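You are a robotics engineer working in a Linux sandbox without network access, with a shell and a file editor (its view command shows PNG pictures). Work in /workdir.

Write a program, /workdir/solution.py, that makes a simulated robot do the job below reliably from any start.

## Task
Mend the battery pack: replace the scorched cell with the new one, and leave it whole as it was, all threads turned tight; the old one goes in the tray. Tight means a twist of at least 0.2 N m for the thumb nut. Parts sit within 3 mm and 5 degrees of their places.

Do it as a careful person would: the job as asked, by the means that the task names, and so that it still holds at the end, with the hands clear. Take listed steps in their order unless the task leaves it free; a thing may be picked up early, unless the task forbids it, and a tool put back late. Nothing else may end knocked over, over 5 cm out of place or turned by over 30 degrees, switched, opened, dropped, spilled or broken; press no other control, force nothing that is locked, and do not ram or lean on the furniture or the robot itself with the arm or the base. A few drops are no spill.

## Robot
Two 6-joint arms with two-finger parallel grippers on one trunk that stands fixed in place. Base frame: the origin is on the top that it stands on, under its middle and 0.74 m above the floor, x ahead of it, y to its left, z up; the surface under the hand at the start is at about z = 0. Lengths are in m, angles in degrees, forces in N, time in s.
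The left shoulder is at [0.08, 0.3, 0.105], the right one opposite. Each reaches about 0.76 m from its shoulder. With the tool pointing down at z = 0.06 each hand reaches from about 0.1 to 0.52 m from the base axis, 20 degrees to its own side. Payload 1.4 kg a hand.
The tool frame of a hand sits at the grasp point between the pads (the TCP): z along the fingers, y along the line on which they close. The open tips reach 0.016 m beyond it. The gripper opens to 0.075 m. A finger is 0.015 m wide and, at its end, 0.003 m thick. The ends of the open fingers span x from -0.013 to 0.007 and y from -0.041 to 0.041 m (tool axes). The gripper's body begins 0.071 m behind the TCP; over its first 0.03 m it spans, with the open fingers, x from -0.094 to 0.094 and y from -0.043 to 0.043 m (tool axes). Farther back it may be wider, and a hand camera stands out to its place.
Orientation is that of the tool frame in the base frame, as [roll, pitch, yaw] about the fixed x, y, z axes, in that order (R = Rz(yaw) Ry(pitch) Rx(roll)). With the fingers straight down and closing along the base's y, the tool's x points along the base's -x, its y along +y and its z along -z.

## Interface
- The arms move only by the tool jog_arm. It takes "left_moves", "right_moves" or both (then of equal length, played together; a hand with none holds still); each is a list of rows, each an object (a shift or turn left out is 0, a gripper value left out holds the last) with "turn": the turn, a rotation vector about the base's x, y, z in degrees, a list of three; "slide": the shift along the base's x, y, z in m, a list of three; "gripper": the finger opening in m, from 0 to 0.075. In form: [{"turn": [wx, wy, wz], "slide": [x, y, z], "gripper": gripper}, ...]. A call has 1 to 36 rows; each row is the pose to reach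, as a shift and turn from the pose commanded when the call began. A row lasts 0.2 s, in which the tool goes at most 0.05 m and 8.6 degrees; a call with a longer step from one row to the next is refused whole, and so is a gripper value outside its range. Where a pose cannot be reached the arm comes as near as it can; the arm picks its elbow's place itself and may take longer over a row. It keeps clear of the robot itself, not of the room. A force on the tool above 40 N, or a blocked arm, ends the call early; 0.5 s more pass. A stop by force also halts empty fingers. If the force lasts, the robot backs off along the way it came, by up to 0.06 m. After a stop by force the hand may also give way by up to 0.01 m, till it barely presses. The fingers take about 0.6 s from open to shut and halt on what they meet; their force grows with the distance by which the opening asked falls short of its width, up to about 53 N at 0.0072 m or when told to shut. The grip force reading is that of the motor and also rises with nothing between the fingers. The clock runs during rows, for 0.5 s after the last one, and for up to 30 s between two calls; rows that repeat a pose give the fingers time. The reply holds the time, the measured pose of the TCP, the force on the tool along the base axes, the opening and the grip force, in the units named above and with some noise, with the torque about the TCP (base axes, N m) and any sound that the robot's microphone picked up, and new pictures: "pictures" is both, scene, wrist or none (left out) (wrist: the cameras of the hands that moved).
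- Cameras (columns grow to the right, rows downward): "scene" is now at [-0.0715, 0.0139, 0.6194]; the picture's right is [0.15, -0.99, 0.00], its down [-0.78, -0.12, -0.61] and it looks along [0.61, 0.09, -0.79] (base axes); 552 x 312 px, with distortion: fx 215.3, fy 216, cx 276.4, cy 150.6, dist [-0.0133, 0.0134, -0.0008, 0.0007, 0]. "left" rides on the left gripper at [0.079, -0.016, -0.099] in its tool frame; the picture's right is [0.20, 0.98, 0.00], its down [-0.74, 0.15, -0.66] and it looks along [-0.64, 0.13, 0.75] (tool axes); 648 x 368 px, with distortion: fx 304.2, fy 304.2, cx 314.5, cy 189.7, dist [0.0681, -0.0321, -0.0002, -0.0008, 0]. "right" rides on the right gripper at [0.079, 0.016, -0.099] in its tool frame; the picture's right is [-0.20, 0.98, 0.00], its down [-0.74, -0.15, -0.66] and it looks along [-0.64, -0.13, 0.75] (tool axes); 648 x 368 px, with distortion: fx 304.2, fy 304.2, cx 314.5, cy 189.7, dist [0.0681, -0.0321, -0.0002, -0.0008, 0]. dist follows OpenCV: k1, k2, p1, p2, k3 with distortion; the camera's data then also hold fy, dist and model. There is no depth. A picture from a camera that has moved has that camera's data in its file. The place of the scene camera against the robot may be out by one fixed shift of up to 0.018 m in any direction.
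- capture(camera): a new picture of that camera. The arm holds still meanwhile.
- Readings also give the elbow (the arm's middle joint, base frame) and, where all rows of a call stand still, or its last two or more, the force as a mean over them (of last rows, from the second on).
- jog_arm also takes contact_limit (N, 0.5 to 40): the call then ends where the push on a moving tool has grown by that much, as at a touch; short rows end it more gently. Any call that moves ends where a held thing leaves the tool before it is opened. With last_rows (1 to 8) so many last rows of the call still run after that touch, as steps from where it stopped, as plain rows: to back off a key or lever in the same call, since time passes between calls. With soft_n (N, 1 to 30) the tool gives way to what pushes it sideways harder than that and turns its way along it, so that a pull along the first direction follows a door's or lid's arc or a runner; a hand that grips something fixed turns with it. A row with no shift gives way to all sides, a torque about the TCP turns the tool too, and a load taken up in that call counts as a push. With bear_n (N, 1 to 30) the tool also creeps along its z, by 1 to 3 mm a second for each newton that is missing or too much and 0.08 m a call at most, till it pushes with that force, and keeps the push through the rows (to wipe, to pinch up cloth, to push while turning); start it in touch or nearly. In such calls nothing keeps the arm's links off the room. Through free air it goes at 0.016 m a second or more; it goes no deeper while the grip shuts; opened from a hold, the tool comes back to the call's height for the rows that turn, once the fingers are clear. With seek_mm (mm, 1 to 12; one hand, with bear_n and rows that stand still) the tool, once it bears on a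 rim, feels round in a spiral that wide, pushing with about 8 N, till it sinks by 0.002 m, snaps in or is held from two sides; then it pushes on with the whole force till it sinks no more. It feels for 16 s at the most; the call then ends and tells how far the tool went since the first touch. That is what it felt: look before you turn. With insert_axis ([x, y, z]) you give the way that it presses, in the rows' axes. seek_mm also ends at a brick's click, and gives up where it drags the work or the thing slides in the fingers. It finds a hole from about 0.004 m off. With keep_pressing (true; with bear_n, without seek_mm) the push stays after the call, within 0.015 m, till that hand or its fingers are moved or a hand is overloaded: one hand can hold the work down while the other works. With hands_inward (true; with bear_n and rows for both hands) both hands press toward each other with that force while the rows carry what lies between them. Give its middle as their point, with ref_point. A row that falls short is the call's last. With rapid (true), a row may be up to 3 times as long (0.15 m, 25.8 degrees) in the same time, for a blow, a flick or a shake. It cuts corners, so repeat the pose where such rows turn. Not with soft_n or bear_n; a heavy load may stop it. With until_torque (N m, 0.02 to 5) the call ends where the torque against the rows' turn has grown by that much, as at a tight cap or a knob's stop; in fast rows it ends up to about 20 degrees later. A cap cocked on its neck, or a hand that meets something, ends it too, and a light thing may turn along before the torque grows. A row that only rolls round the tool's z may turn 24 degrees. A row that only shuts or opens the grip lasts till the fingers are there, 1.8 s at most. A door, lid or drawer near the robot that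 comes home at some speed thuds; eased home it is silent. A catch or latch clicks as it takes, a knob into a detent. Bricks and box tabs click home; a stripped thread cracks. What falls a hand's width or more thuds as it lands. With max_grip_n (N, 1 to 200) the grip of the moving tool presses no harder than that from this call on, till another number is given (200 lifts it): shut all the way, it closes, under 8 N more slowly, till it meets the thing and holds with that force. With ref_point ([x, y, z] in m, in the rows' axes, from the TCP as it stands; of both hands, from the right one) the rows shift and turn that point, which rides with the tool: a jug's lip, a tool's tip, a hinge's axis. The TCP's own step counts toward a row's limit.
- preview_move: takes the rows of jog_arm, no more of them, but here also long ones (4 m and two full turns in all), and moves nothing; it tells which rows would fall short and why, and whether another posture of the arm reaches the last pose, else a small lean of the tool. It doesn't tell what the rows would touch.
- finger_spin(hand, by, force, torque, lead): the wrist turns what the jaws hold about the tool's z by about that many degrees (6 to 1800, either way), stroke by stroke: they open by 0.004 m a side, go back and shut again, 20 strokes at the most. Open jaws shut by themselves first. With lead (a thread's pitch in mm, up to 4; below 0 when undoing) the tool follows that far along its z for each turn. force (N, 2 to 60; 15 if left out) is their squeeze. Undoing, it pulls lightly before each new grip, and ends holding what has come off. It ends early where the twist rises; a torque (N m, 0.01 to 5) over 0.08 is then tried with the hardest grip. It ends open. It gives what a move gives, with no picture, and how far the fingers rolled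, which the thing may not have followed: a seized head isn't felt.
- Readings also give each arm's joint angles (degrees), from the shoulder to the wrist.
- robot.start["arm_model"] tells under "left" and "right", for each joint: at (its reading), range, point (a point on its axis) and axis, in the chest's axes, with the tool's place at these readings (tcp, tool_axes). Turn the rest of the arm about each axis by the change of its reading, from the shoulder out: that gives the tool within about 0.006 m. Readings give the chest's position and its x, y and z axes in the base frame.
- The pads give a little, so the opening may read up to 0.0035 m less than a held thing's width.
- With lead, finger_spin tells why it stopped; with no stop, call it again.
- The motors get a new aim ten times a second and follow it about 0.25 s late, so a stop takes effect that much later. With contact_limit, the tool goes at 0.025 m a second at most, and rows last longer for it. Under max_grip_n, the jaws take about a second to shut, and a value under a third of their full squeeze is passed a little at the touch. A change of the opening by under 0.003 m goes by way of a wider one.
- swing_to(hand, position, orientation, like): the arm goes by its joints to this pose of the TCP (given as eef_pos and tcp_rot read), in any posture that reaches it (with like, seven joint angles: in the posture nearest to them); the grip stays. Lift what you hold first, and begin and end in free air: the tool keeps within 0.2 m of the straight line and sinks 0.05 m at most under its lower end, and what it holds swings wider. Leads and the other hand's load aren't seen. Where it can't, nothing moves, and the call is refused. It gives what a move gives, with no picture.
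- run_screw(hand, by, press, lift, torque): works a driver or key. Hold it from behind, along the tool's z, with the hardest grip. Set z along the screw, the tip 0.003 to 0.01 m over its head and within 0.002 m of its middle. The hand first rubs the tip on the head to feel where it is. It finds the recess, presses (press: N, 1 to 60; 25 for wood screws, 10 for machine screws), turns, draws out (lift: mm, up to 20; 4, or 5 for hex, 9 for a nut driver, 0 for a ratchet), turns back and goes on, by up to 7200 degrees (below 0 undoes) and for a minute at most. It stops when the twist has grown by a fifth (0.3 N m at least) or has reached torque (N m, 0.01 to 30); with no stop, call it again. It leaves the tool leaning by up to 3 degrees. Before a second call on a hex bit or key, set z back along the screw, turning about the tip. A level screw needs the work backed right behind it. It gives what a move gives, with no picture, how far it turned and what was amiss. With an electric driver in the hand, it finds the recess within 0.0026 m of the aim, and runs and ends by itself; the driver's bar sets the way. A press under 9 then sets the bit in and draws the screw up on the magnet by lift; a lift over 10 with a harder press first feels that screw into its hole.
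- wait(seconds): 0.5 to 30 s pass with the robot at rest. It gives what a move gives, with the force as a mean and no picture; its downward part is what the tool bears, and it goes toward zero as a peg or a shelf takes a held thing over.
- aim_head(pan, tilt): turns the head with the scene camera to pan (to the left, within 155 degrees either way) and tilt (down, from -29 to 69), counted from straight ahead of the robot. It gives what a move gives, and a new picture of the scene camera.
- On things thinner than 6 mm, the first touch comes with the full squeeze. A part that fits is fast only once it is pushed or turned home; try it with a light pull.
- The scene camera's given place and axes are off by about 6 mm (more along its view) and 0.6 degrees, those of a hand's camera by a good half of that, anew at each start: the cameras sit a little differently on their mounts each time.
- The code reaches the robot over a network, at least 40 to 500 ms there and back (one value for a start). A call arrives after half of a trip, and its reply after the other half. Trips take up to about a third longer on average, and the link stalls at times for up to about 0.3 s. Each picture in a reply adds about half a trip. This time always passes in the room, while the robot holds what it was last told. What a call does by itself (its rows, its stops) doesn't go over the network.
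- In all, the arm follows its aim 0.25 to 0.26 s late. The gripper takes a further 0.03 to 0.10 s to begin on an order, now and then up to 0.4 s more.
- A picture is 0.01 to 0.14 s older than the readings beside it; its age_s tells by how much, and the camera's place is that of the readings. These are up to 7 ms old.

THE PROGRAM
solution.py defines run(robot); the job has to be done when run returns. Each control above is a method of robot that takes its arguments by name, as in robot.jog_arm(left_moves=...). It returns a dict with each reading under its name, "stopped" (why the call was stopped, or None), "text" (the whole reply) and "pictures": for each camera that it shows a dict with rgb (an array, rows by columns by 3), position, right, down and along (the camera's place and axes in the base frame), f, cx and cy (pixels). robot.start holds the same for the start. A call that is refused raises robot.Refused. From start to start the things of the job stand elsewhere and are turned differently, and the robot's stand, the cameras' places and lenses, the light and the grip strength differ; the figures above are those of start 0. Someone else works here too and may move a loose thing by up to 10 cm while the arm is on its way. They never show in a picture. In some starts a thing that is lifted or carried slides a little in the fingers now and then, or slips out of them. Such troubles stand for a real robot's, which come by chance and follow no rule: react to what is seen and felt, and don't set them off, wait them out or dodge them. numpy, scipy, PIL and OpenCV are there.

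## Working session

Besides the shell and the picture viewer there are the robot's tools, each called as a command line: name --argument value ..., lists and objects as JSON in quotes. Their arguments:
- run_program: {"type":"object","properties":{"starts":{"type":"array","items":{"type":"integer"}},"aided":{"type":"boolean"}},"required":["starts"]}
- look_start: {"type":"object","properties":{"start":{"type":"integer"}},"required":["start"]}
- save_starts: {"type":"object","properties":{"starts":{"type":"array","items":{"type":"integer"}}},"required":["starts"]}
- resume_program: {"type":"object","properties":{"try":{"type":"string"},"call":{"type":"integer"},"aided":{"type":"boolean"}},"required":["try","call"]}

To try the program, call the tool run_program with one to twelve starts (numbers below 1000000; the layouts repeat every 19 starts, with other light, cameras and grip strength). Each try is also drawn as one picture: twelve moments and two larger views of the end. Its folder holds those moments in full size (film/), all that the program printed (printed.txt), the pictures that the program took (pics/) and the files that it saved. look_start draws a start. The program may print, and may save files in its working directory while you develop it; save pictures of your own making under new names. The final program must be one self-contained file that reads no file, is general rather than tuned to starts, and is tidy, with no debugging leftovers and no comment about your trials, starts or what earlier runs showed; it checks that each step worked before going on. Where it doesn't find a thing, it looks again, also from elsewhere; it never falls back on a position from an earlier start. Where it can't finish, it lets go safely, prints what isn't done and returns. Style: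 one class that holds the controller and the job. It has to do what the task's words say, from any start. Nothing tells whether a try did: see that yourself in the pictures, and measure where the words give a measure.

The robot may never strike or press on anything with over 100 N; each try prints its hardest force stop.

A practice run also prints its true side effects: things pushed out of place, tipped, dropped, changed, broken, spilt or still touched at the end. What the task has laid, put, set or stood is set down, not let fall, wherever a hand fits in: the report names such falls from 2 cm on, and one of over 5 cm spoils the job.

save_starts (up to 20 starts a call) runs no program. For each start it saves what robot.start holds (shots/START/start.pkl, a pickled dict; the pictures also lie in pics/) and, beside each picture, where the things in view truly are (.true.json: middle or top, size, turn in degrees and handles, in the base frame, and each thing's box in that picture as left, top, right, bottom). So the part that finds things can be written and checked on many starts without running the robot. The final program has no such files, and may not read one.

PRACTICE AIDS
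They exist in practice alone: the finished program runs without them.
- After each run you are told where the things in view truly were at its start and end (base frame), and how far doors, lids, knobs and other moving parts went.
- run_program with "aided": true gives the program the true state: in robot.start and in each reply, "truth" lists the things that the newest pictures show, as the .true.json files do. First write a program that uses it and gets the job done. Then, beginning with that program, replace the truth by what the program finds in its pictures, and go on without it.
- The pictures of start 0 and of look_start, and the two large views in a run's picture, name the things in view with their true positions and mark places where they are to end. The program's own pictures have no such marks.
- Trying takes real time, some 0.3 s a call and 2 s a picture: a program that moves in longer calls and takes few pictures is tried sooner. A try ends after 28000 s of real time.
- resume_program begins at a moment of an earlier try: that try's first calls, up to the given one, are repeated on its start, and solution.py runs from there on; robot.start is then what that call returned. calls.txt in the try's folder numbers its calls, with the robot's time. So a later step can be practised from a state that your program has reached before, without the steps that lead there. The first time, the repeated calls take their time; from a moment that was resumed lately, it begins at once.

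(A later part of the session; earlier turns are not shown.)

```bash
cd /workdir; cat src/geom.py src/kin.py src/model.py src/shapes.py src/devbase.py; cat tmp/mk.py tmp/e10.py
```

```text
import cv2
import numpy as np
from scipy import ndimage
from scipy.linalg import block_diag
from scipy.spatial.transform import Rotation
from types import SimpleNamespace as Record

MM, DEG = 0.001, np.pi / 180
X, Y, Z = np.eye(3)
LEVEL = np.eye(6)[:, [0, 1, 5]]


# ---------------------------------------------------------------- rigid motions

def rotation(vector):
    return cv2.Rodrigues(np.asarray(vector, float))[0]


def rotvec(matrix):
    return Rotation.from_matrix(matrix[:3, :3]).as_rotvec()


def pose(place=(0, 0, 0), turn=np.eye(3)):
    """A frame, or a whole array of them."""
    place = np.asarray(place)
    result = np.zeros(np.broadcast_shapes(place.shape[:-1], turn.shape[:-2]) + (4, 4))
    result[..., :3, :3], result[..., :3, 3], result[..., 3, 3] = turn, place, 1
    return result


def shifted(x=0.0, y=0.0, z=0.0):
    return pose(np.stack(np.broadcast_arrays(x, y, z), -1))


def turned(axis, angle):
    cross = np.cross(np.eye(3), axis)
    angle = np.asarray(angle)[..., None, None]
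    return pose(turn=np.eye(3) + np.sin(angle) * cross + (1 - np.cos(angle)) * cross @ cross)


def inverse(frame):
    back = np.swapaxes(frame[..., :3, :3], -1, -2)
    return pose(-(back @ frame[..., :3, 3:])[..., 0], back)


def apply(frame, points):
    return np.asarray(points) @ frame[:3, :3].T + frame[:3, 3]


def nudged(frame, step):
    """The frame shifted by step[:3] and turned about its own origin by step[3:]."""
    return pose(frame[:3, 3] + step[:3], rotation(step[3:]) @ frame[:3, :3])


def raised(frame, height):
    return shifted(z=height) @ frame


def difference(goal, frame):
    """The step that takes frame to goal."""
    return np.r_[goal[:3, 3] - frame[:3, 3], rotvec(goal[:3, :3] @ frame[:3, :3].T)]


def flat(x, y, yaw=0.0, z=0.0):
    return shifted(x, y, z) @ turned(Z, yaw)


def heading(frame):
    return np.arctan2(frame[..., 1, 0], frame[..., 0, 0])


def spread(*sizes):
    """Standard deviations of a pose, given in mm (three) and degrees (three)."""
    return np.array(sizes) * np.repeat([MM, DEG], 3)


def combine(*values):
    """Every combination of these values, as one flat array for each."""
    return [grid.ravel() for grid in np.meshgrid(*values, indexing="ij")]


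# ---------------------------------------------------------------- the arm's geometry

SHOULDER, UPPER_ARM, FOREARM, WRIST = 0.02, 0.264, np.array([0.245, 0, 0.06]), 0.0706
HAND = np.array([0.044, 0, 0.1697])
LIMITS = np.radians([[-145, -85, 8, -85.5, -85, -114], [145, 115, 170, 85.5, 85, 114]])
FRICTION = np.radians([0.28, 0.5, 0.65, 0.38, 0.15, 0.3])
PLAY = np.radians([0.5, 0.25, 0.25, 0.3, 0.35, 0.45])
STIFFNESS = np.array([80, 80, 80, 10, 10, 10])


def links(foot, joints):
    """The frames of the six links and of the tool."""
    frames = [pose(foot)]
    for place, axis, angle in zip(
            (0 * X, SHOULDER * X, UPPER_ARM * Z, FOREARM, WRIST * X, 0 * X), (Z, Y, Y, Y, Z, X),
            np.moveaxis(joints - [0, 0, np.pi / 2, 0, 0, 0], -1, 0)):
        frames.append(frames[-1] @ pose(place) @ turned(axis, angle))
    return frames[1:] + [frames[-1] @ turned(Y, np.pi / 2) @ pose(HAND)]


def forward(foot, joints):
    return links(foot, joints)[-1]


def levers(foot, joints, point):
    """How each joint shifts (upper rows) and turns (lower rows) a point that rides with the tool."""
    frames = np.array(links(foot, joints)[:6])
    axes = frames[range(6), :3, [2, 1, 1, 1, 2, 0]]
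    return np.vstack([np.cross(axes, point - frames[:, :3, 3]).T, axes.T])


def backward(foot, tool):
    """The joint angles for tool frames; NaN beyond the arm's length."""
    x, y, z = np.moveaxis(tool[..., :3, 3] - tool[..., :3, :3] @ HAND - foot, -1, 0)
    turn = np.arctan2(y, x)
    rest = turned(Z, -turn) @ tool @ turned(Y, -np.pi / 2)
    pitch = np.arctan2(-rest[..., 2, 0], rest[..., 0, 0])
    out, up = np.hypot(x, y) - SHOULDER - WRIST * np.cos(pitch), z + WRIST * np.sin(pitch)
    lower = np.linalg.norm(FOREARM)
    cosine = (out ** 2 + up ** 2 - UPPER_ARM ** 2 - lower ** 2) / (2 * UPPER_ARM * lower)
    bend = np.arccos(np.where(abs(cosine) < 1, cosine, np.nan))
    shoulder = np.arctan2(out, up) - np.arctan2(lower * np.sin(bend), UPPER_ARM + lower * np.cos(bend))
    elbow = bend + np.arctan2(FOREARM[2], FOREARM[0])
    return np.stack([turn, shoulder, elbow, pitch - shoulder - elbow + np.pi / 2,
                     np.arcsin(rest[..., 1, 0].clip(-1, 1)),
                     np.arctan2(-rest[..., 1, 2], rest[..., 1, 1])], -1)


def slack(joints):
    """How far the joints are from their nearest end, in degrees."""
    return np.nan_to_num(np.minimum(joints - LIMITS[0], LIMITS[1] - joints).min(-1) / DEG, nan=-99)


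def downward(yaw, lean=0.0):
    """A tool frame, fingers down, whose camera looks along yaw; lean swings the fingers that way."""
    return turned(Z, yaw) @ turned(Y, np.pi - np.asarray(lean))


def grasp(height, lean=0.0, yaw=0.0, along=0.0):
    """Tool frames in a thing's frame, the pads' ends at this height; mm and degrees."""
    lean, yaw = np.radians(lean), np.radians(yaw)
    return (shifted(np.asarray(along) * MM, 0, np.asarray(height) * MM) @ downward(yaw, lean)
            @ shifted(-4.5 * MM * np.abs(np.sin(lean)), 0, -13 * MM))


# ---------------------------------------------------------------- what the parts look like

TABLE, BLACK, METAL, GREEN, TEAL, ORANGE, RED, BROWN, WOOD, SLEEVE, PAPER, MIRROR = range(12)
# Per paint: log brightness, log red/green and log blue/green, all against the grey bench.
PAINT = np.array([[0, 0, 0], [-1.1, 0, 0], [0, 0, 0], [-0.75, -0.8, -0.5], [-0.6, -0.95, -0.05],
                  [-0.35, 0.7, -0.75], [-0.5, 1.15, -0.1], [-1.0, 0.3, -0.35], [0, 0.25, -0.5],
                  [-0.7, -0.6, -0.1], [0.3, 0.04, -0.05], [-0.2, 0, 0]])
LEEWAY = np.array([[0.5, 0.15, 0.15], [0.55, 0.2, 0.2], [0.6, 0.15, 0.15], [0.6, 0.3, 0.25],
                   [0.6, 0.4, 0.2], [0.6, 0.25, 0.35], [0.6, 0.35, 0.25], [0.5, 0.25, 0.25],
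                   [0.5, 0.15, 0.25], [0.6, 0.7, 0.3], [0.25, 0.1, 0.1], [0.8, 0.15, 0.15]])
HUES = np.array([1, 1.5, 1.5])


def block(x, y, length, width, foot, top, paint):
    return [x * MM, y * MM, length * MM / 2, width * MM / 2, foot * MM, top * MM, paint, 0]


def rod(x, y, diameter, foot, top, paint):
    return [x * MM, y * MM, diameter * MM / 2, diameter * MM / 2, foot * MM, top * MM, paint, 1]


def lifted(shape, x, z):
    return np.array(shape) + np.array([x, 0, 0, 0, z, z, 0, 0]) * MM


def upended(shape):
    return shape[:, [0, 1, 2, 3, 5, 4, 6, 7]] * [1, 1, 1, 1, -1, -1, 1, 1]


def for_slot(cell, slot):
    """The cells stand in series: every other one has its red end down."""
    return upended(cell) if slot % 2 else cell


def bounds(shape):
    """One block that holds the whole shape."""
    low, high = (shape[:, :2] - shape[:, 2:4]).min(0), (shape[:, :2] + shape[:, 2:4]).max(0)
    return np.array([[*(low + high) / 2, *(high - low) / 2, shape[:, 4].min(), shape[:, 5].max(), 0, 0]])


def distance(shape, points):
    """How far points lie outside a shape; negative inside."""
    nearest = np.inf
    for x, y, a, b, foot, top, _, is_round in shape:
        u, v, w = np.abs(points[..., 0] - x), np.abs(points[..., 1] - y), points[..., 2]
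        gaps = ([np.hypot(u, v) - a] if is_round else [u - a, v - b]) + [np.maximum(foot - w, w - top)]
        gaps = np.array(gaps)
        nearest = np.minimum(nearest, np.linalg.norm(gaps.clip(0), axis=0) + gaps.max(0).clip(None, 0))
    return nearest


def skin(shape):
    """Points spread over the block that holds a shape."""
    x, y, a, b, foot, top = bounds(shape)[0, :6]
    spans = [np.linspace(low, high, int((high - low) / 0.03) + 2)
             for low, high in ((x - a, x + a), (y - b, y + b), (foot, top))]
    return np.stack(combine(*spans), -1)


def resting(shape, tilt):
    """The frame of a shape that rests on the bench at the origin, tilted so."""
    return raised(tilt, -apply(tilt, skin(shape))[:, 2].min())


def on_bench(x, y):
    """Whether places lie on the bench in front of the arms."""
    return (x > 0.09) & (np.abs(y) < 0.28 + 0.3 * x)


def scatter(frames, points):
    """The points as each of many frames holds them."""
    return points @ np.swapaxes(frames[..., :3, :3], -1, -2) + frames[..., None, :3, 3]


# The pack's frame: origin on the bench under its middle, x from the red end on. Sizes in mm.
SLOTS, POSTS = (np.arange(6) - 2.5) * 23, (-82, 82)
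CELL_SEAT, LID_SEAT, NUT_SEAT, STUD_TOP, SOCKET, THREAD, PITCH = 38.5, 60.5, 75, 93.5, 23.5, 5.8, 1
BASE = np.array([block(0, 0, 195.4, 51.8, 0, 6, BLACK), block(0, 0, 143, 24.7, 6, 29.5, BLACK),
                 block(-94, 0, 4, 44, 6, 6.2, RED)] + [rod(x, 0, 12.8, 6, 60.3, METAL) for x in POSTS]
                + [rod(x, 0, 5.8, 60.3, 93.5, METAL) for x in POSTS])
LID = lifted([block(0, 0, 179, 26.7, 60.5, 73, ORANGE), block(0, 0, 181.3, 26.7, 73, 75, GREEN),
              block(0, 3, 43.8, 16.5, 75, 87.6, BLACK), block(-54.1, 2.5, 12.7, 12.7, 75, 83.6, RED),
              block(54.1, 2.5, 12.7, 12.7, 75, 83.6, BLACK)]
             + [rod(x, 2.5, 5, 83.6, 85, METAL) for x in (-54.1, 54.1)]
             + [block(x, -9, 33, 5, 75, 75.2, METAL) for x in (-23, 23)]
             + [block(x, y, 6, 4, 75, 76, BLACK) for x in (-34.7, 34.7) for y in (-0.9, 7.1)], 0, -LID_SEAT)
NUT = np.array([rod(0, 0, 25.2, 4.7, 14.2, METAL), rod(0, 0, 12, 0, 4.7, METAL),
                rod(0, 0, 25.2, 14.2, 14.3, MIRROR), rod(0, 0, 6.8, 14.3, 14.4, BLACK)])
CELL = np.array([rod(0, 0, 18, -32.5, 21.5, TEAL), rod(0, 0, 18, 21.5, 32.5, RED),
                 rod(0, 0, 14, -32.6, -32.5, MIRROR), rod(0, 0, 8, 32.5, 33, MIRROR)])
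SCORCHED = np.array([rod(0, 0, 18, -32.5, 32.5, BROWN)])
TRAY = np.array([block(0, 0, 130, 100, 0, 4, RED)] + [block(x, 0, 3, 100, 4, 35, RED) for x in (-63.5, 63.5)]
                + [block(0, y, 130, 3, 4, 35, RED) for y in (-48.5, 48.5)])
HOLDER = np.array([block(0, 0, 224, 56, 0, 4, WOOD), block(0, 0, 216, 32, 4, 24, WOOD)])
LEAFLET = np.array([block(0, 148, 420, 297, -4, 0, PAPER)] + [block(*print_, 0, 0.1, BLACK) for print_ in (
    (-28, 70, 112, 44), (122, 67, 132, 34), (-149, 184, 80, 14), (-48, 210, 54, 22))]
                   + [block(55, 212, 74, 14, 0, 0.1, ORANGE)])
LEANING = turned(X, 63 * DEG)
WALL = np.array([block(0, 185, 1600, 100, 0, 900, BLACK)])
STAND = np.array([rod(0, 0, 60, 0, 620, BLACK), block(0, 0, 100, 100, 0, 10, BLACK)]
                 + [rod(60, y, 100, 0, 300, BLACK) for y in (-300, 300)]
                 + [block(60, y, 70, 200, 0, 8, BLACK) for y in (-300, 300)])
IDLE_HAND = np.array([block(-43, 0, 104, 130, -230, 16, BLACK), block(60, 0, 104, 80, -140, -85, BLACK)])

UPRIGHT, FLIP = np.eye(4), turned(Y, np.pi)
CELL_RESTS = [raised(UPRIGHT, 32.5 * MM), raised(FLIP, 32.5 * MM), raised(turned(Y, np.pi / 2), 9 * MM)]
ALL_ROUND = turned(Z, np.arange(0, 360, 15) * DEG)

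TOP_GRASPS = grasp(21.5, 0, np.array([0, 180]))
LID_GRASPS = grasp(5, 0, np.array([0, 180]), np.array([20, -20]))

# Turning a nut, in degrees: its whole thread, the wrist's roll to each side, and the turn of one full stroke.
FREE_TURN, ROLL, STROKE = 2160, 110, 236
EASE = np.cumsum([1, 2] + [3] * 7 + [2, 1]) / 27

# Per kind of loose thing: the paint to seek it by, and the ways it can rest.
KINDS = {"tray": (RED, [UPRIGHT]), "pack": (GREEN, [UPRIGHT]), "holder": (WOOD, [UPRIGHT]),
         "new": (TEAL, CELL_RESTS), "old": (BROWN, CELL_RESTS[::2]), "lid": (GREEN, [UPRIGHT]),
         "nut": (METAL, [UPRIGHT])}

# A finger's outline in the tool's frame, y counted outward from its pad, and the hand's bulk.
FINGER = np.array([[-39.6, 1.35, -23.7], [-6.1, -0.55, 13], [7.6, 0.2, 16], [6.25, 2.6, 15.8],
                   [6.35, 7.45, -11.85], [6.6, 24, -51.8]]) * MM
FINGER_ROOT = np.array([[-85, 4, -70], [-85, 26, -70], [7, 4, -63], [7, 26, -63]]) * MM
CARRIAGE = np.array([[x, y, z] for x in (10, -40) for y in (-24, 38) for z in (-64, -70)]) * MM
HULL = np.array(
    [[x, y * half, z] for z, back, front, half, count in (
        (16, -6, 7, 22, 2), (0, -18, 7, 24, 3), (-16, -33, 7, 28, 3), (-34, -50, 7, 36, 4),
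        (-52, -70, 7, 45, 5), (-71, -94, 10, 47, 5), (-85, 95, 95, 40, 1), (-104, -90, 112, 45, 7),
        (-135, -85, 85, 40, 5), (-170, -85, -5, 40, 2), (-205, -85, -5, 40, 2))
     for x in np.linspace(back, front, count) for y in (-1, 0, 1)]) * MM


import pickle, time, os
np.set_printoptions(precision=2, suppress=True, linewidth=200)
def show(d): return np.r_[d[:3]*1000,np.degrees(d[3:])].round(1)
class Dev(PackMender):
    def __init__(s, robot):
        s.log=[]; s.views=[]; s.n=0; s.t0=time.time(); s.true=robot.start.get('truth',[])
        super().__init__(robot)
    def call(s, control, **k):
        r=super().call(control, **k); s.n+=1
        extra=[l for l in r['text'].split('\n') if l and not l.startswith(('left_','right_','chest','head','time_s','taken')) and 'joints allow' not in l and 'truth' not in l[:10]]
        if extra or r['stopped']: print('   !!',s.n,r['stopped'],[e[:160] for e in extra])
        s.log.append((s.n,control,k,{a:b for a,b in r.items() if a not in('pictures','text')}))
        if control=='capture': s.truth()
        return r
    def tag(s): return '#%d t=%.0f r=%.0f'%(s.n,s.reply['time_s'],time.time()-s.t0)
    def st(s,tag=''):
        t=s.tool(); print(s.tag(),tag,'tool',(t[:3,3]*1000).round(1),'F',s.reading('contact_force'),s.reading('ft_torque'),'gap',s.reading('finger_gap'),s.reading('grasp_force'))
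    def move(s,g,*a,**k):
        try: super().move(g,*a,**k)
        finally: print(s.tag(),'touch' if k.get('touch') else 'move',(g[:3,3]*1000).round(1),'miss',show(difference(g,s.tool())),'F',s.reading('contact_force'))
    def travel(s,g,**k):
        r=super().travel(g,**k); print(s.tag(),'travel to',(g[:3,3]*1000).round(),np.degrees(s.joints()).round(),'room %.0f'%(s.last_room*1000),'miss',show(difference(g,s.tool()))); return r
    def grip(s,*a,**k):
        r=super().grip(*a,**k); s.st('grip %.3f'%a[0]); return r
    def look(s,*a,**k):
        v=super().look(*a,**k); p=s.reply['pictures'][s.side]
        s.views.append(dict(n=s.n,pic={**p,'rgb':cv2.imencode('.png',p['rgb'])[1]},seen=np.packbits(v.seen),frame=v.frame.copy(),mount=s.mount.copy(),pack=s.pack,joints=s.joints(),gap=s.reading('finger_gap'),side=s.side,truth=s.reply.get('truth'),offsets=s.offsets.copy(),shift=s.shift.copy(),play=s.play.copy(),fitted=dict(s.fitted),things=pickle.loads(pickle.dumps(s.things)),held=pickle.loads(pickle.dumps(s.held))))
        return v
    def truth(s):
        now=[(t['name'].split()[-1] if t['name']!='scorched cell' else 'old',*[int(round(c*1000)) for c in t['centre']],int(t['yaw']),int(t['tilt'])) for t in s.reply.get('truth',[]) if 'centre' in t]
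        known=s.__dict__.setdefault('known',[])
        near=lambda a,b: a[0]==b[0] and max(abs(a[i]-b[i]) for i in(1,2,3,5))<2 and (abs(a[4]-b[4])<3 or a[0] in('cell','old'))
        new=[t for t in now if not any(near(t,k) for k in known)]; known[:]=[k for k in known if not any(k[0]==t[0] and abs(k[1]-t[1])+abs(k[2]-t[2])<12 for t in new)]+new
        if new: print('    truth',' '.join('%s(%d,%d,%d y%d t%d)'%t for t in new))
    def state(s): return {k:v for k,v in s.__dict__.items() if k not in('robot','reply','log','views','t0','marks')}
    def mark(s,name):
        s.__dict__.setdefault('marks',{})[name]=pickle.dumps(s.state()); print(s.tag(),'MARK',name)
    def save(s): s.mark('end'); pickle.dump(dict(log=s.log,views=s.views,marks=s.marks),open('log.pkl','wb'))
    def attempt(s,step,*a):
        s.mark(' '.join([step.__name__]+list(map(str,a)))); return super().attempt(step,*a)
    def register(s,v,f):
        d=show(difference(f.frame,s.pack)); super().register(v,f)
        print(s.tag(),'pack %.2f'%f.support,f.count,d,'off',np.degrees(s.offsets[1:]).round(1),'at',(s.pack[:2,3]*1000).round(1),np.degrees(heading(s.pack)).round(1))
    def fit_pack(s,*a,**k):
        f=super().fit_pack(*a,**k)
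        if f.support<=0.66: print(s.tag(),'pack poor %.2f'%f.support,f.count,show(difference(f.frame,s.pack)))
        return f
    def inspect(s,v):
        b=s.held.frame; f=super().inspect(v); print(s.tag(),'in hand',s.held.name,'%.2f'%f.support,f.count,show(difference(s.held.frame,b)),(s.held.frame[:3,3]*1000).round(1)); return f
    def refine(s,name):
        b=s.things[name].frame; f=super().refine(name); print(s.tag(),'refine',name,'%.2f'%f.support,f.count,show(difference(f.frame,b))); return f
    def nut(s,tag):
        s.call('capture',camera=s.side); T=s.reply.get('truth',[])
        n=[t for t in T if 'nut' in t['name']]; b=[t for t in T if 'base' in t['name'] or 'board' in t['name']]
        if b: s.byaw=b[0]['yaw']
        if n:
            n=min(n,key=lambda t:np.linalg.norm(np.array(t['centre'])-s.tool()[:3,3]))
            print('>>',tag,'nut z %.1f rel %.0f'%(n['centre'][2]*1000,(n['yaw']-s.byaw+180)%360-180),'base %.0f'%s.byaw,'undone',np.round(s.undone))
    def bear_on(s,*a):
        r=super().bear_on(*a)
        if s.true: s.nut('bear %s %s'%(a,r))
        return r
    def came_off(s,post):
        r=super().came_off(post); print(s.tag(),'came_off',r,'lift %.1f lying %.2f hanging %.2f'%s.last_off,'undone',np.round(s.undone)); return r
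    def sight(s,v,name,span=0.025):
        b=s.things[name].frame; r=super().sight(v,name,span); f=s.last_fit; print(s.tag(),'sight',name,'WIDE'*(not span),r,'%.2f'%f.support,f.count,show(difference(f.frame,b)),'at',(f.frame[:3,3]*1000).round(1)); return r
    def survey(s):
        super().survey(); print(s.tag(),'survey',' '.join('%s %.2f (%d,%d y%d)'%(k,t.score,*t.frame[:2,3]*1000,heading(t.frame)/DEG) for k,t in s.surveyed.items()))
    def scorched_slot(s,v):
        r=super().scorched_slot(v); print('    slot',r,s.last_colours); return r
# mk.py experiment.py [run dir, mark]
import sys,pickle,base64
s=''.join(open(f'/workdir/src/{f}.py').read() for f in('geom','kin','model','shapes','vision','ctrl','job','devbase'))
def hook(old,new):
    global s
    assert old in s,old
    s=s.replace(old,new+old,1)
hook("        if not self.follow(*best.parts","        self.last_room = best.room\n")
hook("        if found.support > 0.6 and found.count > 25:","        self.last_fit = found\n")
hook("        order = np.argsort(colours)","        self.last_colours = colours\n")
hook("        return lift > 0.004","        self.last_off = (lift * 1000, lying.support, hanging.support)\n")
if len(sys.argv)>2:
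    st=pickle.load(open(sys.argv[2]+'/log.pkl','rb'))['marks'][sys.argv[3]]
    s+='\nimport base64\nSTATE=pickle.loads(base64.b64decode(%r))\n'%base64.b64encode(st); print('resume at call',pickle.loads(st)['n'])
s+=open(sys.argv[1]).read()+'''
def run(robot):
    s=Dev(robot)
    if 'STATE' in globals():
        s.__dict__.update(STATE)
        if s.side+'_eef_pos' not in s.reply: s.call('wait',seconds=0.5)
    import sys,io; out=sys.stdout
    if not getattr(s,'fake',0): sys.stdout=io.StringIO()
    try: job(s)
    except Exception:
        import traceback; print(traceback.format_exc())
    finally:
        s.save()
        if sys.stdout is not out:
            text=sys.stdout.getvalue(); sys.stdout=out; open('log.txt','w').write(text)
            print(' | '.join(l[:70] for l in text.split('\\n') if 'Trying' in l or 'Error' in l or 'RESULT' in l or 'Stopped' in l or 'mended' in l)[-300:])
'''
open('/workdir/solution.py','w').write(s)
def pressed(s,post,roll,F,spot):
    joints=s.joints_for(s.at_nut(post,0.3,np.atleast_1d(roll).astype(float))); p=s.on_pack(spot*POSTS[post],NUT_SEAT)
    return joints-F*np.array([levers(s.foot+s.shift,q+s.offsets,p)[2] for q in joints])/STIFFNESS
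def tr(s):
    s.call('capture',camera=s.side); T=s.reply.get('truth',[])
    n=[t for t in T if 'nut' in t['name']]; b=[t for t in T if 'base' in t['name'] or 'board' in t['name']]
    if b: s.byaw=b[0]['yaw']
    n=min(n,key=lambda t:np.linalg.norm(np.array(t['centre'])-s.tool()[:3,3])) if n else {'yaw':0}
    return (n['yaw']-s.byaw+180)%360-180,s.byaw
def sweep(s,post,F,spot,tag):
    s.grip(0); s.follow(np.vstack([pressed(s,post,-60,F*a,spot) for a in (.2,.4,.6,.8,1)]),touch=True); y0=tr(s)[1]; r=-60
    for r in range(-45,76,15):
        ok=s.follow(pressed(s,post,np.linspace(r-15,r,6)[1:],F,spot),touch=True); t=s.reading('ft_torque'); f=s.reading('contact_force')
        s.call('wait',seconds=0.5); t2=s.reading('ft_torque')
        rel,y=tr(s); print('>>',tag,'roll',r,'Tz',t[2],t2[2],'T',t[:2],'F',f,'rel %.0f slid %.0f'%(rel,(y-y0+180)%360-180),'z %.1f'%(s.tool()[2,3]*1000))
        if abs((y-y0+180)%360-180)>8 or not ok: break
    s.follow(np.vstack([pressed(s,post,r,F*a,spot) for a in (.8,.6,.4,.2,0)])); s.grip(0.036); s.rise(0.008); s.unsettle(0.01,8); s.watch_pack(0.04)
def job(s):
    s.choose_arm(); s.get_bearings(); s.attempt(s.bring_pack_near); s.mark('near')
    k=int(np.argmin([np.hypot(*(s.pack[:2,3]-p)) for p in PLACES]))
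    for post,(F,spot) in enumerate(VARIANTS[k]):
        s.reach_nut(post,ROLL); s.twirl(post,150); s.reach_nut(post,-60)
        sweep(s,post,F,spot,'base F%d s%.2f'%(F,spot)); s.reach_nut(post,-60)
        sweep(s,post,F,spot,'load F%d s%.2f'%(F,spot)); s.rise(0.03)
VARIANTS=[[(0,1),(25,.75)],[(25,.75),(32,.5)],[(32,.5),(32,1)],[(32,1),(32,.25)]]
PLACES= [[0.347, -0.276], [0.3, -0.205], [0.303, -0.221], [0.293, -0.233]]
```

```bash
cd /workdir; cat src/vision.py; ls runs; ls tmp | tr '\n' ' '
```

```text
# ---------------------------------------------------------------- fitting shapes to pictures

def develop(picture, frame):
    """A picture freed of distortion and colour cast, with its camera's frame."""
    lens = np.array([[picture["f"], 0, picture["cx"]],
                     [0, picture.get("fy", picture["f"]), picture["cy"]], [0, 0, 1]])
    height, width = picture["rgb"].shape[:2]
    maps = cv2.initUndistortRectifyMap(lens, np.asarray(picture.get("dist", np.zeros(5)), float),
                                       None, lens, (width, height), cv2.CV_32FC1)
    rgb = cv2.remap(picture["rgb"].astype(np.float32), *maps, cv2.INTER_CUBIC).clip(0) + 8
    seen = (maps[0] > 1) & (maps[0] < width - 2) & (maps[1] > 1) & (maps[1] < height - 2)
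    pixels = rgb[::4, ::4][seen[::4, ::4]]
    light = pixels.mean(1)
    pixels = pixels[(light > np.percentile(light, 35)) & (np.ptp(pixels, axis=1) < 0.4 * light)]
    rgb /= np.median(pixels, axis=0)
    return Record(rgb=rgb, tone=tones(cv2.GaussianBlur(rgb, (0, 0), 0.7)), lens=lens, seen=seen,
                  frame=frame)


def tones(rgb):
    return np.log(np.stack([rgb.mean(-1), rgb[..., 0] / rgb[..., 1], rgb[..., 2] / rgb[..., 1]], -1))


def likeness(tone, paint):
    off = (tone - PAINT[paint]) / LEEWAY[paint]
    off[..., 0] *= np.where(off[..., 0] < 0, 0.7, 1)
    return np.exp(-0.5 * (off ** 2).sum(-1))


def project(view, points):
    local = apply(inverse(view.frame), points)
    depth = np.maximum(local[..., 2:], 0.005)
    return local[..., :2] / depth * np.diag(view.lens)[:2] + view.lens[:2, 2]


def rays(view, pixels):
    plane = (np.asarray(pixels) - view.lens[:2, 2]) / np.diag(view.lens)[:2]
    return np.concatenate([plane, np.ones_like(plane[..., :1])], -1) @ view.frame[:3, :3].T


def on_level(view, pixels, height):
    way = rays(view, pixels)
    return view.frame[:3, 3] + way * (height - view.frame[2, 3]) / np.minimum(way[..., 2:], -1e-3)


def sample(image, pixels):
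    grid = pixels.reshape(-1, 2).T[::-1]
    layers = image.reshape(*image.shape[:2], -1)
    values = [ndimage.map_coordinates(layers[..., k], grid, np.float32, order=1)
              for k in range(layers.shape[2])]
    return np.stack(values, -1).reshape(*pixels.shape[:-1], *image.shape[2:])


def visible(view, pixels):
    index = np.rint(pixels).astype(int)
    inside = index.clip(0, np.array(view.seen.shape[::-1]) - 1)
    return view.seen[inside[..., 1], inside[..., 0]] & (index == inside).all(-1)


def cast(view, bodies, pixels):
    """Depth, paint and body number of what the pixels would show of (shape, frame) bodies."""
    depth = np.full(len(pixels), 9.0)
    paint, owner = np.full(len(pixels), TABLE), np.full(len(pixels), -1)
    for number, (shape, frame) in enumerate(bodies):
        eye = apply(inverse(frame), view.frame[:3, 3])
        way = (rays(view, pixels) @ frame[:3, :3])[:, None] + 1e-12
        start = eye[:2] - shape[:, :2]
        sides = (np.stack([-shape[:, 2:4], shape[:, 2:4]]) - start)[:, None] / way[..., :2]
        enter, leave = sides.min(0).max(-1), sides.max(0).min(-1)
        square = (way[..., :2] ** 2).sum(-1)
        middle = -(way[..., :2] * start).sum(-1) / square
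        chord = middle ** 2 - ((start ** 2).sum(-1) - shape[:, 2] ** 2) / square
        half = np.where(chord > 0, np.sqrt(np.abs(chord)), -1)
        enter = np.where(shape[:, 7] > 0, middle - half, enter)
        leave = np.where(shape[:, 7] > 0, middle + half, leave)
        levels = (shape[:, 4:6].T - eye[2])[:, None] / way[..., 2]
        enter, leave = np.maximum(enter, levels.min(0)), np.minimum(leave, levels.max(0))
        enter = np.where((enter < leave) & (enter > 0), enter, 9.0)
        nearer = enter.min(1) < depth
        depth[nearer] = enter.min(1)[nearer]
        paint[nearer] = shape[enter.argmin(1), 6][nearer]
        owner[nearer] = number
    return depth, paint, owner


def outline(shape, eye, step):
    """Points on the edges of a shape, their directions and their solids, in the shape's frame."""
    points, ways, solids = [], [], []
    for number, (x, y, a, b, foot, top, _, is_round) in enumerate(shape):
        lines = []
        if is_round:
            angle = np.linspace(0, 2 * np.pi, max(10, int(2 * np.pi * a / step)), endpoint=False)
            ring = np.stack([np.cos(angle), np.sin(angle), 0 * angle], -1)
            for level in (foot, top):
                points.append(ring * a + [x, y, level])
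                ways.append(np.cross(Z, ring))
            offset = eye[:2] - [x, y]
            half = np.arccos(min(1, a / max(np.hypot(*offset), 1e-6)))
            corners = [(x + a * np.cos(t), y + a * np.sin(t))
                       for t in np.arctan2(offset[1], offset[0]) + np.array([-half, half])]
        else:
            corners = [(x - a, y - b), (x + a, y - b), (x + a, y + b), (x - a, y + b)]
            lines = [((*corners[k - 1], level), (*corners[k], level))
                     for k in range(4) for level in ((top,) if top - foot < MM else (foot, top))]
        for begin, end in np.array(lines + [((*c, foot), (*c, top)) for c in corners]):
            length = np.linalg.norm(end - begin)
            margin = min(2 * MM, length / 4)
            along = np.linspace(margin, length - margin, int(length / step))
            points.append(begin + along[:, None] * (end - begin) / length)
            ways.append(np.tile((end - begin) / length, (len(along), 1)))
        solids += [number] * (sum(map(len, points)) - len(solids))
    return np.vstack(points), np.vstack(ways), np.array(solids)


def normals(view, points, ways):
    pixels = project(view, points)
    along = project(view, points + ways * 1e-4) - pixels
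    along /= np.linalg.norm(along, axis=1, keepdims=True) + 1e-12
    return pixels, along[:, ::-1] * [1, -1]


def borders(view, shape, frame, others):
    """The visible borders between two paints: points, directions and the paints at both sides."""
    eye = apply(inverse(frame), view.frame[:3, 3])
    step = 3.5 * np.linalg.norm(eye - [0, 0, shape[:, 5].max()]) / view.lens[0, 0]
    points, ways, solids = outline(shape, eye, step)
    pixels, across = normals(view, apply(frame, points), ways @ frame[:3, :3].T)
    keep = visible(view, pixels + 3 * across) & visible(view, pixels - 3 * across)
    points, ways, solids, pixels, across = (a[keep] for a in (points, ways, solids, pixels, across))
    probes = pixels + np.array([-2.5, -0.3, 0.3, 2.5])[:, None, None] * across
    depth, paint, owner = (a.reshape(4, -1) for a in
                           cast(view, [(shape, frame)] + list(others), probes.reshape(-1, 2)))
    own = apply(inverse(view.frame) @ frame, points)[:, 2]
    touch = (np.abs(depth - own) < 0.025 * own) & (paint == shape[solids, 6]) & (owner == 0)
    keep = ((touch[1] | touch[2]) & (depth[1:3].min(0) > 0.975 * own) & (paint[1] != paint[2])
            & (paint[0] == paint[1]) & (paint[2] == paint[3]))
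    return Record(points=points[keep], ways=ways[keep], paints=paint[1:3, keep], solids=solids[keep])


def match(view, pixels, across, paints, reach):
    """Per border point: how far off the likeliest edge lies, in pixels, and how sure that is."""
    offsets = np.arange(-reach - 3, reach + 4.0)
    line = pixels[:, None] + offsets[:, None] * across[:, None]
    along = (across[:, ::-1] * [1, -1])[:, None]
    profile = sum(sample(view.rgb, line + k * along) for k in (-1, 0, 1)) / 3 + 1e-3
    tone = tones(profile)
    colour = np.exp(np.stack([PAINT[:, 1], 0 * PAINT[:, 1], PAINT[:, 2]], -1))
    colour *= (np.exp(PAINT[:, 0]) / colour.mean(1))[:, None]
    change = colour[paints[1]] - colour[paints[0]]
    change[np.isin(paints, (TABLE, METAL, MIRROR)).all(0)] = 1
    change /= np.linalg.norm(change, axis=1, keepdims=True)
    rise, lighter = profile[:, 4:-2] - profile[:, 2:-4], change.mean(1, keepdims=True)
    shading = rise.sum(-1) * lighter
    telling = np.abs(np.diff(PAINT[paints, 0], axis=0)).T > 0.65
    slope = (rise * (change - lighter)[:, None]).sum(-1) + np.where(telling, shading, np.abs(shading))
    peak = np.zeros(slope.shape, bool)
    peak[:, 1:-1] = (slope[:, 1:-1] >= slope[:, :-2]) & (slope[:, 1:-1] > slope[:, 2:])
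    strength = (np.maximum(slope, 0) / (0.3 + 0.7 * profile[:, 3:-3].mean(-1).clip(0, 1))) ** 2
    sides = (likeness(tone[:, 1:-5], paints[0][:, None]) + 0.05) \
        * (likeness(tone[:, 5:-1], paints[1][:, None]) + 0.05)
    clear = visible(view, line[:, 1:-5]) & visible(view, line[:, 5:-1])
    score = peak * clear * strength / (strength + 0.12 ** 2) * sides ** 0.5
    best = (score * np.exp(-0.7 * (offsets[3:-3] / reach) ** 2)).argmax(1).clip(1, 2 * reach - 1)
    row = np.arange(len(best))
    before, at, after = (slope[row, best + k] for k in (-1, 0, 1))
    fine = (0.5 * (before - after) / np.minimum(before - 2 * at + after, -1e-6)).clip(-0.5, 0.5)
    return best - reach + fine, score[row, best]


def fit(view, shape, guess, doubt, others=(), reaches=(9, 6, 4, 3, 2), start=None, edges=None):
    """Moves a shape from a guess, as far as the doubt allows, till its edges meet the picture's."""
    frame = guess if start is None else start
    belief = np.diag(doubt ** -2.0) if doubt.ndim == 1 else np.linalg.inv(doubt)
    result = Record(frame=frame, support=0.0, count=0, certainty=np.zeros((6, 6)))
    for reach in reaches:
        found = edges or borders(view, shape, frame, others)
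        if len(found.points) < 8:
            break
        pixels, across = normals(view, apply(frame, found.points), found.ways @ frame[:3, :3].T)
        offset, sure = match(view, pixels, across, found.paints, reach)
        goal = pixels + offset[:, None] * across
        for tolerance in (1.5, 1.0, 0.7, 0.6):
            now = project(view, apply(frame, found.points))
            miss = ((goal - now) * across).sum(1)
            slopes = np.stack([((project(view, apply(nudged(frame, 1e-5 * e), found.points)) - now)
                                * across).sum(1) / 1e-5 for e in np.eye(6)], 1)
            weight = sure * (1 - (miss / (tolerance * reach + 0.3)).clip(-1, 1) ** 2) ** 2 \
                / (0.4 * reach + 0.4) ** 2
            certainty = slopes.T @ (weight[:, None] * slopes)
            frame = nudged(frame, np.linalg.solve(
                certainty + belief, slopes.T @ (weight * miss) + belief @ difference(guess, frame)))
        good = (sure > 0.15) & (np.abs(miss) < 1)
        result = Record(frame=frame, support=good.mean(), count=good.sum(), certainty=certainty,
                        edges=found, goal=goal, across=across, sure=sure, miss=miss)
    return result


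def best_of(fits, enough):
    """The first of these fits that has enough support, or else the one that has most."""
    best = None
    for found in fits:
        best = found if best is None or found.support > best.support else best
        if best.support > enough:
            break
    return best


def best_fit(view, shape, guess, doubt, others):
    """The best of fits begun along the line of sight, where shadows and reflections mislead."""
    away = (guess[:3, 3] - view.frame[:3, 3]) * [1, 1, 0]
    return best_of((fit(view, shape, shifted(*step * away) @ guess, doubt, others, reaches=(7, 5, 3, 2))
                    for step in np.array([0, 6, 12, -6, 18]) * MM / np.linalg.norm(away)), 0.85)


def grain(view):
    """Per pixel: how much lighter it is than its surroundings, and the edge in it as a doubled direction."""
    light = view.tone[..., 0]
    steep = sum(ndimage.gaussian_filter(light, 1.0, order) * unit for order, unit in (((0, 1), 1), ((1, 0), 1j)))
    edge = steep ** 2 / (np.abs(steep) ** 2 + 0.015 ** 2)
    spot = (light - cv2.GaussianBlur(light, (0, 0), 12)).clip(-0.4, 0) * 2.5
    return cv2.GaussianBlur(np.dstack([spot, edge.real, edge.imag]), (0, 0), 0.8)


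def template(view, shape, frame, others):
    """Points on a shape and round it, evenly shared among the paints, with the look they should have."""
    corners = project(view, apply(frame, skin(shape))).clip(-200, 850)
    step = max(1, np.ptp(corners, axis=0).prod() ** 0.5 / 40)
    low, high = corners.min(0) - 3 * step, corners.max(0) + 3 * step
    pixels = np.stack(np.meshgrid(*(np.arange(a, b, step) for a, b in zip(low, high))), -1)
    depth, paint, owner = (a.reshape(pixels.shape[:2])
                           for a in cast(view, [(shape, frame), *others], pixels.reshape(-1, 2)))
    depth = np.where(owner < 0, ndimage.minimum_filter(np.where(owner == 0, depth, 9), 7), depth)
    points = view.frame[:3, 3] + rays(view, pixels) * depth[..., None]
    groups = [np.random.default_rng(0).permutation(points[(paint == p) & (owner <= 0) & (depth < 9)])[:60]
              for p in range(len(PAINT))]
    if shape[0, 6] != METAL:
        return np.vstack(groups), np.repeat(PAINT * HUES, list(map(len, groups)), axis=0)
    rims = borders(view, shape, frame, others)
    edge = (normals(view, apply(frame, rims.points), rims.ways @ frame[:3, :3].T)[1] @ [1, 1j]) ** 2
    plain = np.vstack([groups[TABLE][:30], groups[MIRROR][:30]])
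    return (np.vstack([plain, groups[BLACK], apply(frame, rims.points)]),
            np.vstack([0 * plain, 0 * groups[BLACK] - X, np.stack([0 * edge.real, edge.real, edge.imag], -1)]))


def search(view, shape, guess, span, turns=(0,), others=()):
    """The place on the level near a guess where the shape matches best, and that match, up to 1."""
    best, place = 0.0, guess
    size = np.linalg.norm(guess[:3, 3] - view.frame[:3, 3]) / view.lens[0, 0]
    image = grain(view) if shape[0, 6] == METAL else view.tone * HUES
    image = np.pad(np.dstack([image, np.ones(view.seen.shape)]) * view.seen[..., None],
                   ((1, 1), (1, 1), (0, 0))).astype(np.float32)
    for turn in turns:
        frame = nudged(guess, np.r_[0, 0, 0, Z * turn])
        points, wanted = template(view, shape, frame, others)
        if len(points) < 20:
            continue
        wanted[:, 0] -= wanted[:, 0].mean()
        centre = np.zeros(3)
        coarse = max(3 * size, span / 16)
        for reach, step in ((span, coarse), (0.7 * coarse, coarse / 3)):
            axis = np.arange(-np.ceil(reach / step), np.ceil(reach / step) + 1) * step
            shifts = centre + np.stack(combine(axis, axis, [0]), -1)
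            at = (project(view, points + shifts[:, None]) + 1.5).clip(0, np.array(image.shape[1::-1]) - 1)
            values = image[at[..., 1].astype(int), at[..., 0].astype(int)]
            got, seen = values[..., :-1], values[..., -1]
            got[..., 0] -= seen * (got[..., 0].sum(1) / (seen.sum(1) + 1e-6))[:, None]
            score = 2 * (got * wanted).sum((1, 2)) / ((got ** 2).sum((1, 2))
                                                      + (0.4 + 0.6 * seen) @ (wanted ** 2).sum(1) + 1e-6)
            centre = shifts[score.argmax()]
        if score.max() > best:
            best, place = score.max(), nudged(frame, np.r_[centre, 0, 0, 0])
    return place, best


def scan(view, shape, paint, rests):
    """The best match in the whole picture, in each way of resting, tried at blobs of a paint or holes in metal."""
    height = rests[0][2, 3] + shape[shape[:, 6] == paint][0, 4:6].mean() * rests[0][2, 2]
    ground = on_level(view, np.dstack(np.indices(view.seen.shape)[::-1]), height)
    near = view.seen & (ground[..., 0] > 0) & (np.hypot(ground[..., 0], ground[..., 1]) < 0.8)
    if paint == METAL:
        around = ndimage.grey_closing(view.tone, (13, 13, 1))
        blobs, blur, count = (around - view.tone)[..., 0] * likeness(around, METAL), 2.5, 12
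    else:
        size = np.linalg.norm(np.median(ground[near], axis=0) - view.frame[:3, 3]) / view.lens[0, 0]
        blobs, blur, count = likeness(view.tone, paint), max(1.5, 0.7 * bounds(shape)[0, 3] / size), 5
    blobs = cv2.GaussianBlur(near * blobs, (0, 0), blur)
    peaks = np.argwhere((blobs == ndimage.maximum_filter(blobs, 15)) & (blobs > 1.5 / count * blobs.max()))
    found = [(shifted(0.3) @ rests[0], 0.0)]
    for row, column in sorted(peaks, key=lambda peak: -blobs[tuple(peak)])[:count]:
        for rest in rests:
            turns = [0] if shape[:, 7].all() and abs(rest[2, 2]) > 0.9 else np.arange(0, 360, 15) * DEG
            guess = shifted(*ground[row, column, :2]) @ rest
            found.append(search(view, shape, guess, 0.02 + 0.6 * bounds(shape)[0, 2], turns))
    place, score = max(found, key=lambda match: match[1])
    return search(view, shape, place, 0.012, np.arange(-9, 10, 3) * DEG) if score else found[0]


def hide(view, points, margin=1, grey=False):
    """Masks out the part of a picture that these points enclose, or only what is grey in it."""
    hull = cv2.convexHull(np.rint(project(view, points).clip(-5000, 5000)).astype(np.int32))
    hidden = cv2.fillConvexPoly(np.zeros(view.seen.shape, np.uint8), hull, 1)
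    hidden = cv2.dilate(hidden, np.ones((2 * margin + 1,) * 2)) > 0
    view.seen = view.seen & ~(hidden & (np.abs(view.tone[..., 1:]).sum(-1) < (0.2 if grey else 9)))


def cover(view, shape, frame):
    hide(view, apply(frame, outline(shape, Z, 0.008)[0]))


def camera_frame(picture):
    axes = np.stack([picture["right"], picture["down"], picture["along"]], 1)
    return pose(picture["position"], Rotation.from_matrix(axes).as_matrix())
002_start1
003_start17
004_start16
005_start16
006_start16
007_start10
007_start15
007_start16
008_start10
008_start16
009_start10
009_start16
010_start10
010_start15
010_start16
011_start15
012_start15
014_start0
014_start1
014_start11
014_start16
014_start17
014_start2
014_start3
014_start5
014_start8
014_start9
015_start8
016_start8
017_start8
018_start1
018_start10
018_start15
018_start16
018_start3
018_start8
018_start9
019_start19
019_start20
019_start21
019_start22
019_start24
019_start27
019_start28
019_start30
019_start31
019_start35
019_start36
019_start37
020_start10
020_start15
020_start16
020_start3
a.txt allfake.sh b.txt base.py cases.py d16.pkl dbg.py dev.py e1.py e10.py e2.py e3.py e4.py e5.py e6.py e7.py e8.py e9.py ed1.py ed2.py ed3.py fake.py fk kin.py lay.py m.png m2.png m3.png map.py mk.py mont.py o1.txt o2.txt scenes0.png scenes1.png src_old src_old2 t1.py t10.py t11.py t12.py t13.py t14.py t2.py t20.py t21.py t22.py t23.py t24.py t3.py t30.py t4.py t5.py t6.py t7.py t8.py t9.py tab.py top.py tri.py v1.py vision_old.py 
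```

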